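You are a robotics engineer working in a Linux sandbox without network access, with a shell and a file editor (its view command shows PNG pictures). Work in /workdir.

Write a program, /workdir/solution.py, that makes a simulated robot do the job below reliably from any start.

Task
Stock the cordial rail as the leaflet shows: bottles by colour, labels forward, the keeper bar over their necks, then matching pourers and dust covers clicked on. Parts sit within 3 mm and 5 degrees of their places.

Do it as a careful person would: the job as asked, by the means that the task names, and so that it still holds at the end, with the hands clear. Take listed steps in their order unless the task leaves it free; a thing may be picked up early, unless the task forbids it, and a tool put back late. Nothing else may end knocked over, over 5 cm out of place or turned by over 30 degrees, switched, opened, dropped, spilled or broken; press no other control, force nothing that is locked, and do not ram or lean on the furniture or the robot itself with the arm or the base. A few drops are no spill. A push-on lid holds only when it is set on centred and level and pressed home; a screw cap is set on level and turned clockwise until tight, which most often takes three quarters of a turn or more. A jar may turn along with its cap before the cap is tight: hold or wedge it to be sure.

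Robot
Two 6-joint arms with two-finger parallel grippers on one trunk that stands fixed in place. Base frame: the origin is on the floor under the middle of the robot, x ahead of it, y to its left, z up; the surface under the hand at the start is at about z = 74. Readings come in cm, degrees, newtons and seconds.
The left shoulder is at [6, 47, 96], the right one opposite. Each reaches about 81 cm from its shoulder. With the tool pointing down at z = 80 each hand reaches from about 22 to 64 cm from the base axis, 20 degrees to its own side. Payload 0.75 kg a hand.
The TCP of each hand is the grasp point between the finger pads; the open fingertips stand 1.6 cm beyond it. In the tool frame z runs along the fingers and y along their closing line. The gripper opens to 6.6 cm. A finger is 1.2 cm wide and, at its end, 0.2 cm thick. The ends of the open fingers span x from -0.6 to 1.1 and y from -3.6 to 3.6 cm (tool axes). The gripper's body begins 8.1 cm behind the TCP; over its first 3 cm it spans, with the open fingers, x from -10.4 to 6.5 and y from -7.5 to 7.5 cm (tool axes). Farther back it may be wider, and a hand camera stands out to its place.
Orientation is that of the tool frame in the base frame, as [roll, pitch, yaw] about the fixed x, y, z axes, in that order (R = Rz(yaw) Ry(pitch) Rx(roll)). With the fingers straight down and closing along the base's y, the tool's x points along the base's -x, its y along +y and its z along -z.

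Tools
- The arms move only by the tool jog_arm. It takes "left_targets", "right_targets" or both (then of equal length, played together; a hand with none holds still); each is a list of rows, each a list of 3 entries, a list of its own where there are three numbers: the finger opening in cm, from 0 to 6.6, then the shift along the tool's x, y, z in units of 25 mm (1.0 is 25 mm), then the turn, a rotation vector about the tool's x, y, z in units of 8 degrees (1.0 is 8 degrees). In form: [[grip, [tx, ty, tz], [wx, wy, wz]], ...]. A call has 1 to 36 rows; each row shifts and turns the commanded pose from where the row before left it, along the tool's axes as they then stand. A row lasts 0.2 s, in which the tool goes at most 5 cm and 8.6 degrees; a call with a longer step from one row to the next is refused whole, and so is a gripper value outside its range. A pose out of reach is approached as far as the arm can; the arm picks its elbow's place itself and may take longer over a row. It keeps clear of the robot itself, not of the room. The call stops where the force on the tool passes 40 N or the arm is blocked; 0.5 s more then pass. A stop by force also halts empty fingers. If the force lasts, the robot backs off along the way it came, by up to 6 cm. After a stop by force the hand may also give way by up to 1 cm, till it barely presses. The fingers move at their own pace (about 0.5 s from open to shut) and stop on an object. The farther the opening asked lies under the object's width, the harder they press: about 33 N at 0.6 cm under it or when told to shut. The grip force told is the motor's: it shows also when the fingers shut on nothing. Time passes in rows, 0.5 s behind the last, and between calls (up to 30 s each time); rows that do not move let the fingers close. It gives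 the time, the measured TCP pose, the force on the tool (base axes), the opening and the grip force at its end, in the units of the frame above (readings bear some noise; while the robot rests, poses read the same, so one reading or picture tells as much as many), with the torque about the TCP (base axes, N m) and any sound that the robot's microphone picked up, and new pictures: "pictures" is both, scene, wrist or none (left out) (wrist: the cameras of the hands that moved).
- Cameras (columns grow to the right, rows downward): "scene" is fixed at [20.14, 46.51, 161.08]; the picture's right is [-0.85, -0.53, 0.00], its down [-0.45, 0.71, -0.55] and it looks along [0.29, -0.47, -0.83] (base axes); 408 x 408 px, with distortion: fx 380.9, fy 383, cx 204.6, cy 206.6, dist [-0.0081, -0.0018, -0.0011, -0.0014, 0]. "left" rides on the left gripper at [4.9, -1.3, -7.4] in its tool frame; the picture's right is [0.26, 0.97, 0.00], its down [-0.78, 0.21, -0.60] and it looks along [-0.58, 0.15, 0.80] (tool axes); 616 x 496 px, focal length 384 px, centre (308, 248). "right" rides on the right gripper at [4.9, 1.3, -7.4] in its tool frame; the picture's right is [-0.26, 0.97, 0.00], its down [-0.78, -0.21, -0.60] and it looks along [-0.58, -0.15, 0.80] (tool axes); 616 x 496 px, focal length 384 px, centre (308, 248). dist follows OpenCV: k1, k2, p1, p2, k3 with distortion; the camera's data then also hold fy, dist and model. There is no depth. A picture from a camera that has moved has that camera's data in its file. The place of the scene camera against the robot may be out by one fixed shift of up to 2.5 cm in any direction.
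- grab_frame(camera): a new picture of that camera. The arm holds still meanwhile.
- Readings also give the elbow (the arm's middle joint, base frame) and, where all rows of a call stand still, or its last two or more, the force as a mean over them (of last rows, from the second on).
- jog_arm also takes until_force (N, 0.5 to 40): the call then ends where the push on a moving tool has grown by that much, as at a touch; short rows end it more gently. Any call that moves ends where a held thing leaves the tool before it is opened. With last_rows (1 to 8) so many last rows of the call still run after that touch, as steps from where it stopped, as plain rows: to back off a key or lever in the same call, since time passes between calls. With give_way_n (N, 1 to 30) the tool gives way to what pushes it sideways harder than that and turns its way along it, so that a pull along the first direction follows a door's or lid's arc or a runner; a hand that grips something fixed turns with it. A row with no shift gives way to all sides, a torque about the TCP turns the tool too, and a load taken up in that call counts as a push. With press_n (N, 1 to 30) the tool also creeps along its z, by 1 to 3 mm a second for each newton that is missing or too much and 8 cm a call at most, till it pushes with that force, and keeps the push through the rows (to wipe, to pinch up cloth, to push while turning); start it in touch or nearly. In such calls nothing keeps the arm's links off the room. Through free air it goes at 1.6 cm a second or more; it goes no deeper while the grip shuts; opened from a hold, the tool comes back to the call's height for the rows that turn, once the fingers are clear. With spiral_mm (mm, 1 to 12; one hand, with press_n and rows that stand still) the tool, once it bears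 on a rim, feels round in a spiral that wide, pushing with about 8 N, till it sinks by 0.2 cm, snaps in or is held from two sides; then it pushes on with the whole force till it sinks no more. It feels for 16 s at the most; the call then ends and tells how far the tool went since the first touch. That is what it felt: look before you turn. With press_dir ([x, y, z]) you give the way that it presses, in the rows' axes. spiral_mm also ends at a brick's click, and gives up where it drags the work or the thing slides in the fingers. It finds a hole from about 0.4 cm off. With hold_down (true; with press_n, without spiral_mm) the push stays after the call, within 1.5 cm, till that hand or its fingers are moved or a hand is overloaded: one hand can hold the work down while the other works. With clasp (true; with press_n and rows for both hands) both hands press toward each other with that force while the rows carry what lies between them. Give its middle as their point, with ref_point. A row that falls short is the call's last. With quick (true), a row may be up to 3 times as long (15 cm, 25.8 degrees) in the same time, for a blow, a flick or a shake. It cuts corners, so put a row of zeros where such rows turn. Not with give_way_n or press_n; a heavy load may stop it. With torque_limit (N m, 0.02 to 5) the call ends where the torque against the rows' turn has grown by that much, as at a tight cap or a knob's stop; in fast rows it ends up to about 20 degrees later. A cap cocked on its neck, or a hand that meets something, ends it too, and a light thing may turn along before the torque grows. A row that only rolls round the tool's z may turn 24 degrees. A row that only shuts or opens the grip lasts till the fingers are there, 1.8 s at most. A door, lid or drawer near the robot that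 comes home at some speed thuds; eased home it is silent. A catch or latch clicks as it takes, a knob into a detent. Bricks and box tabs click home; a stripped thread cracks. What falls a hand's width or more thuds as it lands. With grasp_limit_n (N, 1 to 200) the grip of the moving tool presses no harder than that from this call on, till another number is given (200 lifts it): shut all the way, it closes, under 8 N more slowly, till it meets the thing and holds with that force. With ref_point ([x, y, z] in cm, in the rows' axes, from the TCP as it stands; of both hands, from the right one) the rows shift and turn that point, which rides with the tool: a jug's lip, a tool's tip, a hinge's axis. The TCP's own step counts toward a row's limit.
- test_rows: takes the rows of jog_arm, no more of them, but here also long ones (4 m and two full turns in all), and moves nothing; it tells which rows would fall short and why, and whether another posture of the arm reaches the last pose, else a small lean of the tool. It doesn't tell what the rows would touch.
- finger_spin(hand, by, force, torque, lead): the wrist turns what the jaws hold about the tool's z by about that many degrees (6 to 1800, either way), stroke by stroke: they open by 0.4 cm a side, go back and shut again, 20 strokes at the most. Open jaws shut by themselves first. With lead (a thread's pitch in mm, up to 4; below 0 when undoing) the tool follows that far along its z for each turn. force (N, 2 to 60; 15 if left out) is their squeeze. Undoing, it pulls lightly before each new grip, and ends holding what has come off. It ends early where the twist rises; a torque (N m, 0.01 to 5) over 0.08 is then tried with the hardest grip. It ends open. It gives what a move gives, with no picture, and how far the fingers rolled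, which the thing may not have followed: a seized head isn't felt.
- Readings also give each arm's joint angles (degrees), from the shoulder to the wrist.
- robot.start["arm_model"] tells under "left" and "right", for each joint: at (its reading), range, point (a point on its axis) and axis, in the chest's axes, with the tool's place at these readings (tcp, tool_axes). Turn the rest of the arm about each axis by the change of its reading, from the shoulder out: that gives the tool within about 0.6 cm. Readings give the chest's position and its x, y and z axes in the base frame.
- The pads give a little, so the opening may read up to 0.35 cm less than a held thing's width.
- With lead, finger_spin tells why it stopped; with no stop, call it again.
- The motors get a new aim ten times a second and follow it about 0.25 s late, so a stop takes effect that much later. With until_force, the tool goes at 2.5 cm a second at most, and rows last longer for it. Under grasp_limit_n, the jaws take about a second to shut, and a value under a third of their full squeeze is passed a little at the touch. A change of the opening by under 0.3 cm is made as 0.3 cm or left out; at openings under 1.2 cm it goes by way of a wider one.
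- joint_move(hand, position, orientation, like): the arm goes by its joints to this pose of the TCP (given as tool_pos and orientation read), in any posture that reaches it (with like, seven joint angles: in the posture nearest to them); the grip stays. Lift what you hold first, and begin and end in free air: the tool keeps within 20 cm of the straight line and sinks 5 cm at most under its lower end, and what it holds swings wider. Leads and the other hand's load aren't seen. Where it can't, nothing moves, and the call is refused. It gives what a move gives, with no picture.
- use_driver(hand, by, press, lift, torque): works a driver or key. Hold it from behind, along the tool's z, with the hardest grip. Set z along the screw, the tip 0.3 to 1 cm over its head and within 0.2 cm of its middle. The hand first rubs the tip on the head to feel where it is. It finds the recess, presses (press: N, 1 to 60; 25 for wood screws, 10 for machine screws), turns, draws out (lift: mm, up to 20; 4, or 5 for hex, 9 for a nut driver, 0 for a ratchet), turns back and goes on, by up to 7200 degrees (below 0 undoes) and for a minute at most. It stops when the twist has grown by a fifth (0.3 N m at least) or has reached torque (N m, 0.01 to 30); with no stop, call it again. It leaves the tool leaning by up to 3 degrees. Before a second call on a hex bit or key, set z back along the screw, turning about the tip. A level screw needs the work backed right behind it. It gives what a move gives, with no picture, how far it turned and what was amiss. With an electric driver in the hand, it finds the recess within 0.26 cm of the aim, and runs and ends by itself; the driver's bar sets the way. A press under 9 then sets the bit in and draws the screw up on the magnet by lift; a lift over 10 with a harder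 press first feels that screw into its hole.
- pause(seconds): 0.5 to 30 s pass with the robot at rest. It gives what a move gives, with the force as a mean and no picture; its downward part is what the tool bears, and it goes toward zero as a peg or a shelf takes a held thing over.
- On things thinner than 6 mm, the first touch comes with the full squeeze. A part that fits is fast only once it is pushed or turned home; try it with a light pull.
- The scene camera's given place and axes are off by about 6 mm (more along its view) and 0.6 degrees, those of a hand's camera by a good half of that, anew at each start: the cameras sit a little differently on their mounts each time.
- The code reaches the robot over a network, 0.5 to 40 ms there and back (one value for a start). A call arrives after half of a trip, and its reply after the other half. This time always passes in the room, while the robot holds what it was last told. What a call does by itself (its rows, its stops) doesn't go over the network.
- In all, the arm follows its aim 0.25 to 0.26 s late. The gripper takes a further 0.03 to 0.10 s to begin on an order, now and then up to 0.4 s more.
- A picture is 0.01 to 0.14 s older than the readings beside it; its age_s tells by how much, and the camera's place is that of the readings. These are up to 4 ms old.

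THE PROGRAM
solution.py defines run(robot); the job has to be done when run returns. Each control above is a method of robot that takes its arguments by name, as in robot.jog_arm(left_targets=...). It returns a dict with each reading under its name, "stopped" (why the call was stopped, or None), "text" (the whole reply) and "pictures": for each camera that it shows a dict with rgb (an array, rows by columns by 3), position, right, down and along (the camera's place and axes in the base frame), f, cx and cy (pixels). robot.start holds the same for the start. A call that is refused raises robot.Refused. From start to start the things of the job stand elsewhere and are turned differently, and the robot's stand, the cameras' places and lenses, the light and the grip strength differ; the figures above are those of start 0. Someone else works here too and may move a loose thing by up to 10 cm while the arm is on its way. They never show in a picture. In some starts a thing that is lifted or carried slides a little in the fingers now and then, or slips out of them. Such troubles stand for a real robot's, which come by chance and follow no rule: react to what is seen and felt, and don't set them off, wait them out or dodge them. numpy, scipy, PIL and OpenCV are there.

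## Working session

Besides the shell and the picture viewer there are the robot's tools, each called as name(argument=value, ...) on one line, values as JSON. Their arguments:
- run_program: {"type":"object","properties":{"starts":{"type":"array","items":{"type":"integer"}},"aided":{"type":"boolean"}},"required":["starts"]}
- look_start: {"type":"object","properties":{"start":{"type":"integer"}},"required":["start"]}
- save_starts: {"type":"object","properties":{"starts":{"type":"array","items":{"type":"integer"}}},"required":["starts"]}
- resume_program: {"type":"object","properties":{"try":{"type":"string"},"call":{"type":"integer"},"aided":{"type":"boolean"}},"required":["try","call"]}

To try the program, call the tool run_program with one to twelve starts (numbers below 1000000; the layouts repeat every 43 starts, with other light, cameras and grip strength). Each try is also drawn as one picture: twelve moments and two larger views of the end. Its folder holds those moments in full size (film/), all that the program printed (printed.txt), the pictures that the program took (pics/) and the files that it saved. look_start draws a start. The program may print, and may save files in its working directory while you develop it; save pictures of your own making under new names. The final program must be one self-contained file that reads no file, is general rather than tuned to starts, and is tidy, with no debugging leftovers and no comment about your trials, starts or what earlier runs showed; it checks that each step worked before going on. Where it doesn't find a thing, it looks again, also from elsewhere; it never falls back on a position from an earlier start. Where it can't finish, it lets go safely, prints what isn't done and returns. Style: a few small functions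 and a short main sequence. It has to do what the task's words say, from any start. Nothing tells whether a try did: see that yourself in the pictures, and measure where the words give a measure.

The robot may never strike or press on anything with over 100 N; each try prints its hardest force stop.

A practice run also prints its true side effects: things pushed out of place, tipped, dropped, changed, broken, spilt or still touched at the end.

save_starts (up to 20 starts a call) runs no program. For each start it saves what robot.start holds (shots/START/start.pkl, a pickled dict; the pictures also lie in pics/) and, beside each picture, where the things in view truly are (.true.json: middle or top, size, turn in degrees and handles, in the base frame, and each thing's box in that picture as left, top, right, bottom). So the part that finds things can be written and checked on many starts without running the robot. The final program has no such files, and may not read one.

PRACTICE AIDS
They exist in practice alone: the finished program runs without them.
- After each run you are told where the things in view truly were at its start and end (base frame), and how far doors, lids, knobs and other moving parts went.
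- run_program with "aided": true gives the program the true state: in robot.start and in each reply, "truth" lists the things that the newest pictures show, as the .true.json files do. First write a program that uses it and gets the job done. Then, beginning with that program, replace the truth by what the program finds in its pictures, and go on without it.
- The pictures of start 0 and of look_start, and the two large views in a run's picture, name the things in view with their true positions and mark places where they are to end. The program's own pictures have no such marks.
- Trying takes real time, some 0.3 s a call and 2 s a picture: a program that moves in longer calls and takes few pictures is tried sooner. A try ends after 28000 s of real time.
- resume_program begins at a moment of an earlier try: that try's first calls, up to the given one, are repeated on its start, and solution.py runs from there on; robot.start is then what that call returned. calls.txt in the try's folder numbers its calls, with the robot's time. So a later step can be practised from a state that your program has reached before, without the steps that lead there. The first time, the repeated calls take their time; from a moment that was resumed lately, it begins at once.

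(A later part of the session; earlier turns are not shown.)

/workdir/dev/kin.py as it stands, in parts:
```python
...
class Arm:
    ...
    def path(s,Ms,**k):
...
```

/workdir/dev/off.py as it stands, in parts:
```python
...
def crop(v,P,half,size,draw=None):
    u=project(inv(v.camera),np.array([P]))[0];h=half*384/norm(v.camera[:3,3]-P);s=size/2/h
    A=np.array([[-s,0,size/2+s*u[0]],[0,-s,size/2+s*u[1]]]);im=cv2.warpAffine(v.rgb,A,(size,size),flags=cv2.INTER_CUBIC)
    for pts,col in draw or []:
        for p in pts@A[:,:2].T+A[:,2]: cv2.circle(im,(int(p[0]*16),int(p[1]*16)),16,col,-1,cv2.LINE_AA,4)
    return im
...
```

```bash
cd /workdir && ls runs/053_start150/pics/*.png | tail -8; ls runs/053_start143/pics/*.png | tail -8; python3 - <<'E'
from PIL import Image
import glob
rows=[]
for s in (150,143):
    ps=sorted(glob.glob(f'runs/053_start{s}/pics/*.png'))
    ps=[p for p in ps if 'scene' not in p][-3:]
    ims=[Image.open(p).convert('RGB').resize((616,496)) for p in ps]
    f=Image.open(sorted(glob.glob(f'runs/053_start{s}/film/*.png'))[-1]).convert('RGB')
    w,h=f.size
    ims.append(f.crop((int(w*.25),int(h*.28),int(w*.65),int(h*.6))).resize((616,496),Image.LANCZOS))
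    sh=Image.new('RGB',(1232,992))
    for i,im in enumerate(ims): sh.paste(im,((i%2)*616,(i//2)*496))
    sh.save(f'/tmp/end_{s}.png'); print(ps,f.size)
E
```

```text
runs/053_start150/pics/936_right.png
runs/053_start150/pics/938_right.png
runs/053_start150/pics/941_right.png
runs/053_start150/pics/946_right.png
runs/053_start150/pics/959_left.png
runs/053_start150/pics/965_left.png
runs/053_start150/pics/983_right.png
runs/053_start150/pics/985_right.png
runs/053_start143/pics/939_right.png
runs/053_start143/pics/942_right.png
runs/053_start143/pics/960_left.png
runs/053_start143/pics/962_left.png
runs/053_start143/pics/986_right.png
runs/053_start143/pics/988_right.png
runs/053_start143/pics/991_right.png
runs/053_start143/pics/996_right.png
['runs/053_start150/pics/965_left.png', 'runs/053_start150/pics/983_right.png', 'runs/053_start150/pics/985_right.png'] (640, 400)
['runs/053_start143/pics/988_right.png', 'runs/053_start143/pics/991_right.png', 'runs/053_start143/pics/996_right.png'] (640, 400)
```

```bash
cd /workdir && python3 - <<'E'
from PIL import Image
import glob,os
for s in (150,143):
    ps=sorted(glob.glob(f'runs/053_start{s}/pics/*.png'),key=lambda p:int(os.path.basename(p).split('_')[0]))
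    print([os.path.basename(p) for p in ps[-10:]])
    ps=[p for p in ps if 'left' in p][-3:]
    ims=[Image.open(p).convert('RGB').resize((616,496)) for p in ps]
    f=Image.open(sorted(glob.glob(f'runs/053_start{s}/film/*.png'))[-1]).convert('RGB')
    w,h=f.size
    ims.append(f.crop((int(w*.32),int(h*.28),int(w*.62),int(h*.66))).resize((616,496),Image.LANCZOS))
    sh=Image.new('RGB',(1232,992))
    for i,im in enumerate(ims): sh.paste(im,((i%2)*616,(i//2)*496))
    sh.save(f'/tmp/end_{s}.png'); print(ps)
E
```

```text
['1087_right.png', '1089_right.png', '1121_right.png', '1123_right.png', '1126_right.png', '1129_right.png', '1142_left.png', '1147_left.png', '1164_right.png', '1167_right.png']
['runs/053_start150/pics/1068_left.png', 'runs/053_start150/pics/1142_left.png', 'runs/053_start150/pics/1147_left.png']
['1218_right.png', '1220_right.png', '1224_right.png', '1229_right.png', '1247_left.png', '1249_left.png', '1278_left.png', '1280_left.png', '1287_left.png', '1289_left.png']
['runs/053_start143/pics/1280_left.png', 'runs/053_start143/pics/1287_left.png', 'runs/053_start143/pics/1289_left.png']
```

View /tmp/end_150.png

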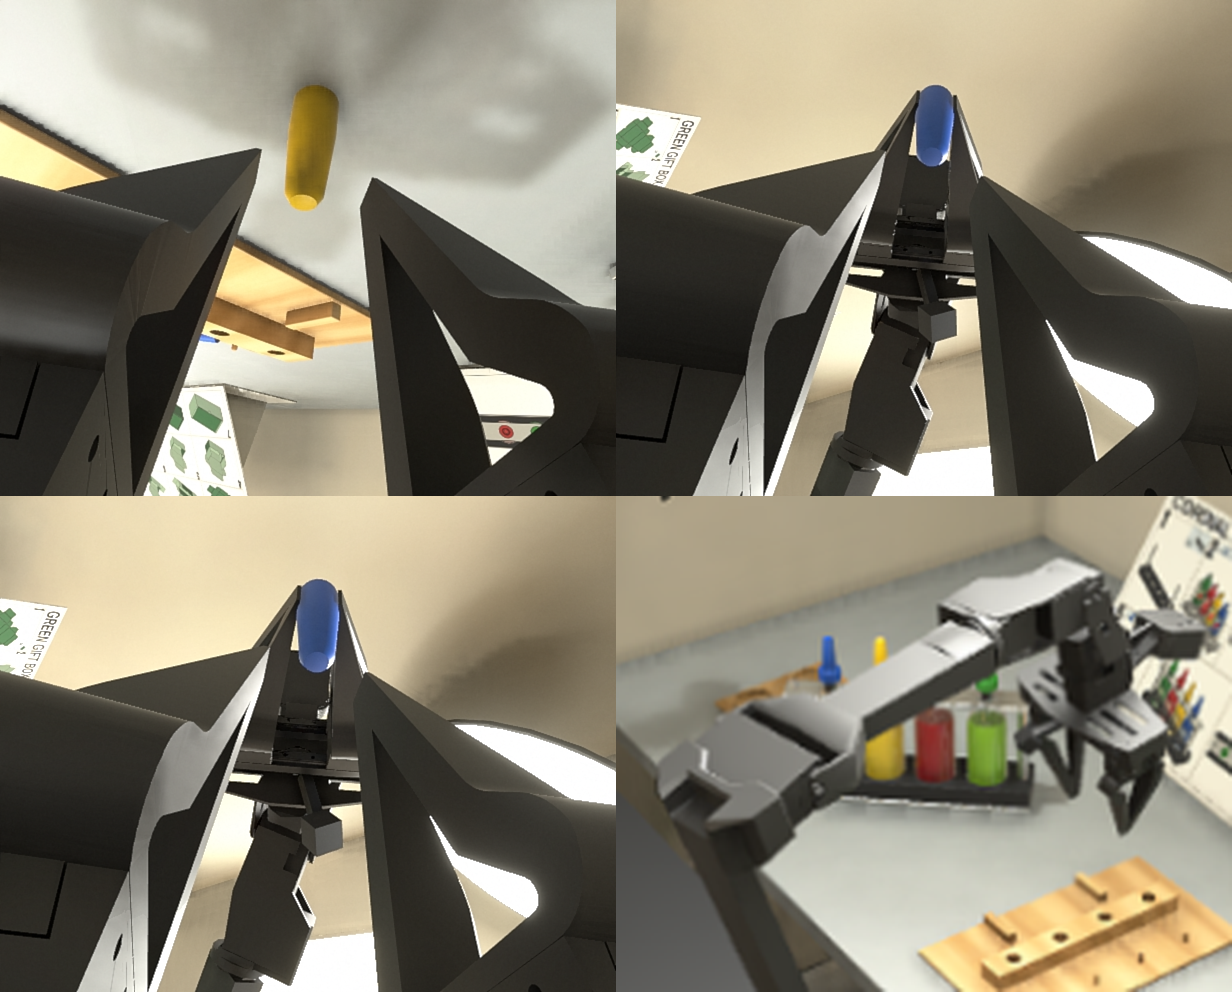

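View /tmp/end_143.png

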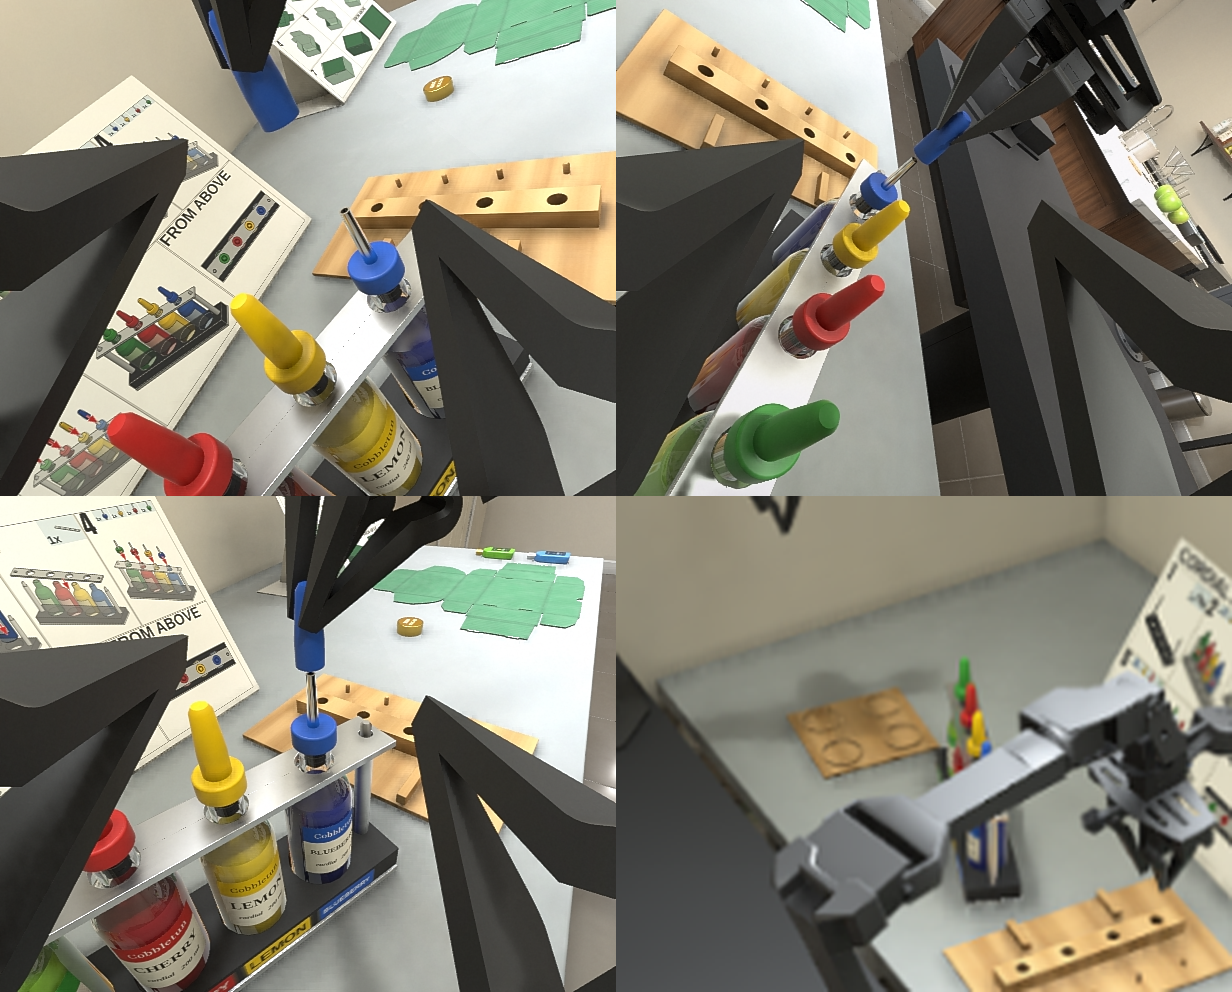

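```bash
cd /workdir && python3 - <<'E'
from PIL import Image
ns=['1087','1089','1164','1167']
sh=Image.new('RGB',(1232,992))
for i,n in enumerate(ns): sh.paste(Image.open(f'runs/053_start150/pics/{n}_right.png').convert('RGB').resize((616,496)),((i%2)*616,(i//2)*496))
sh.save('/tmp/end_150b.png')
E
```

```text
(no output)
```

View /tmp/end_150b.png

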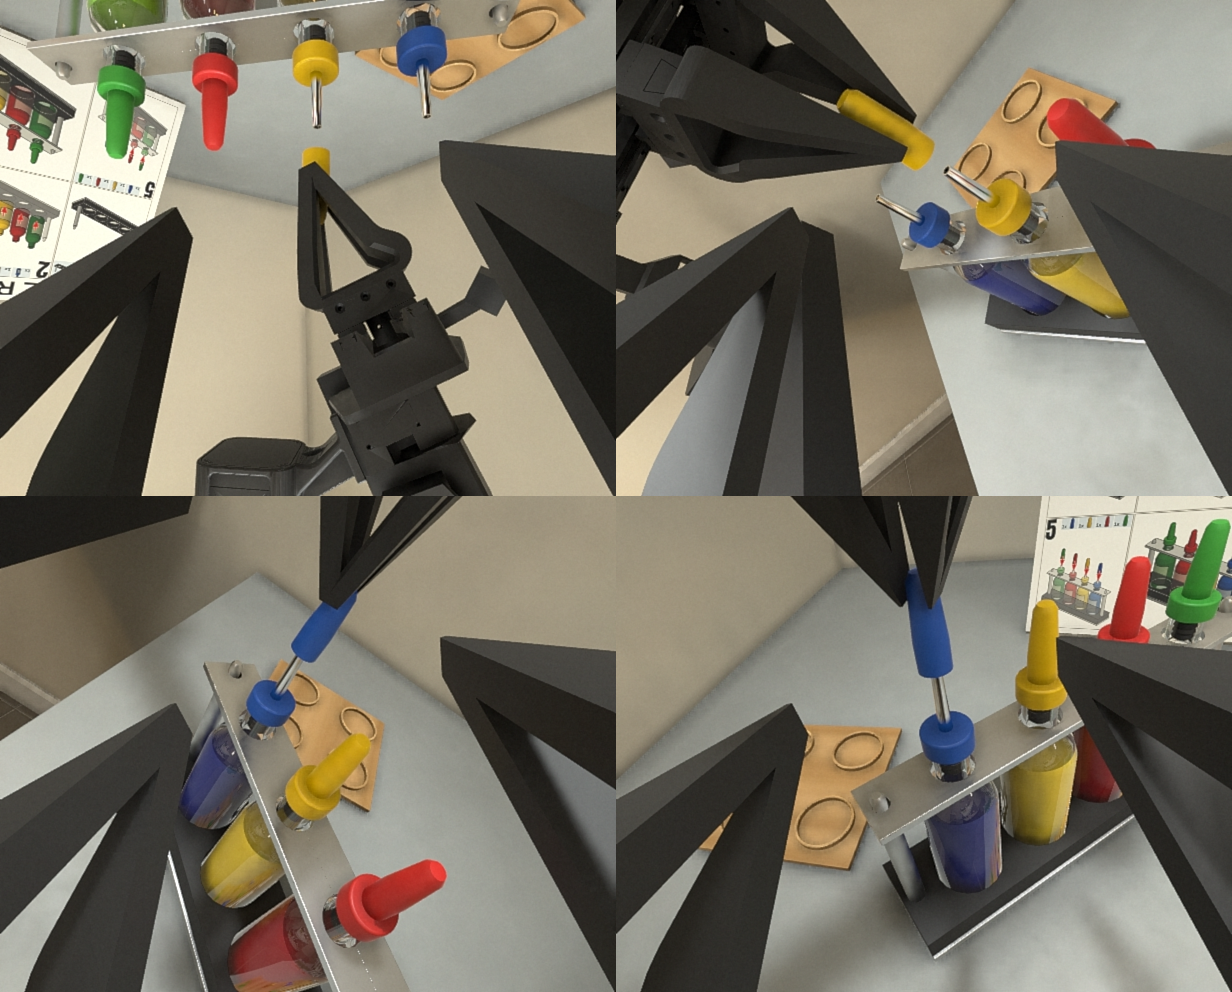

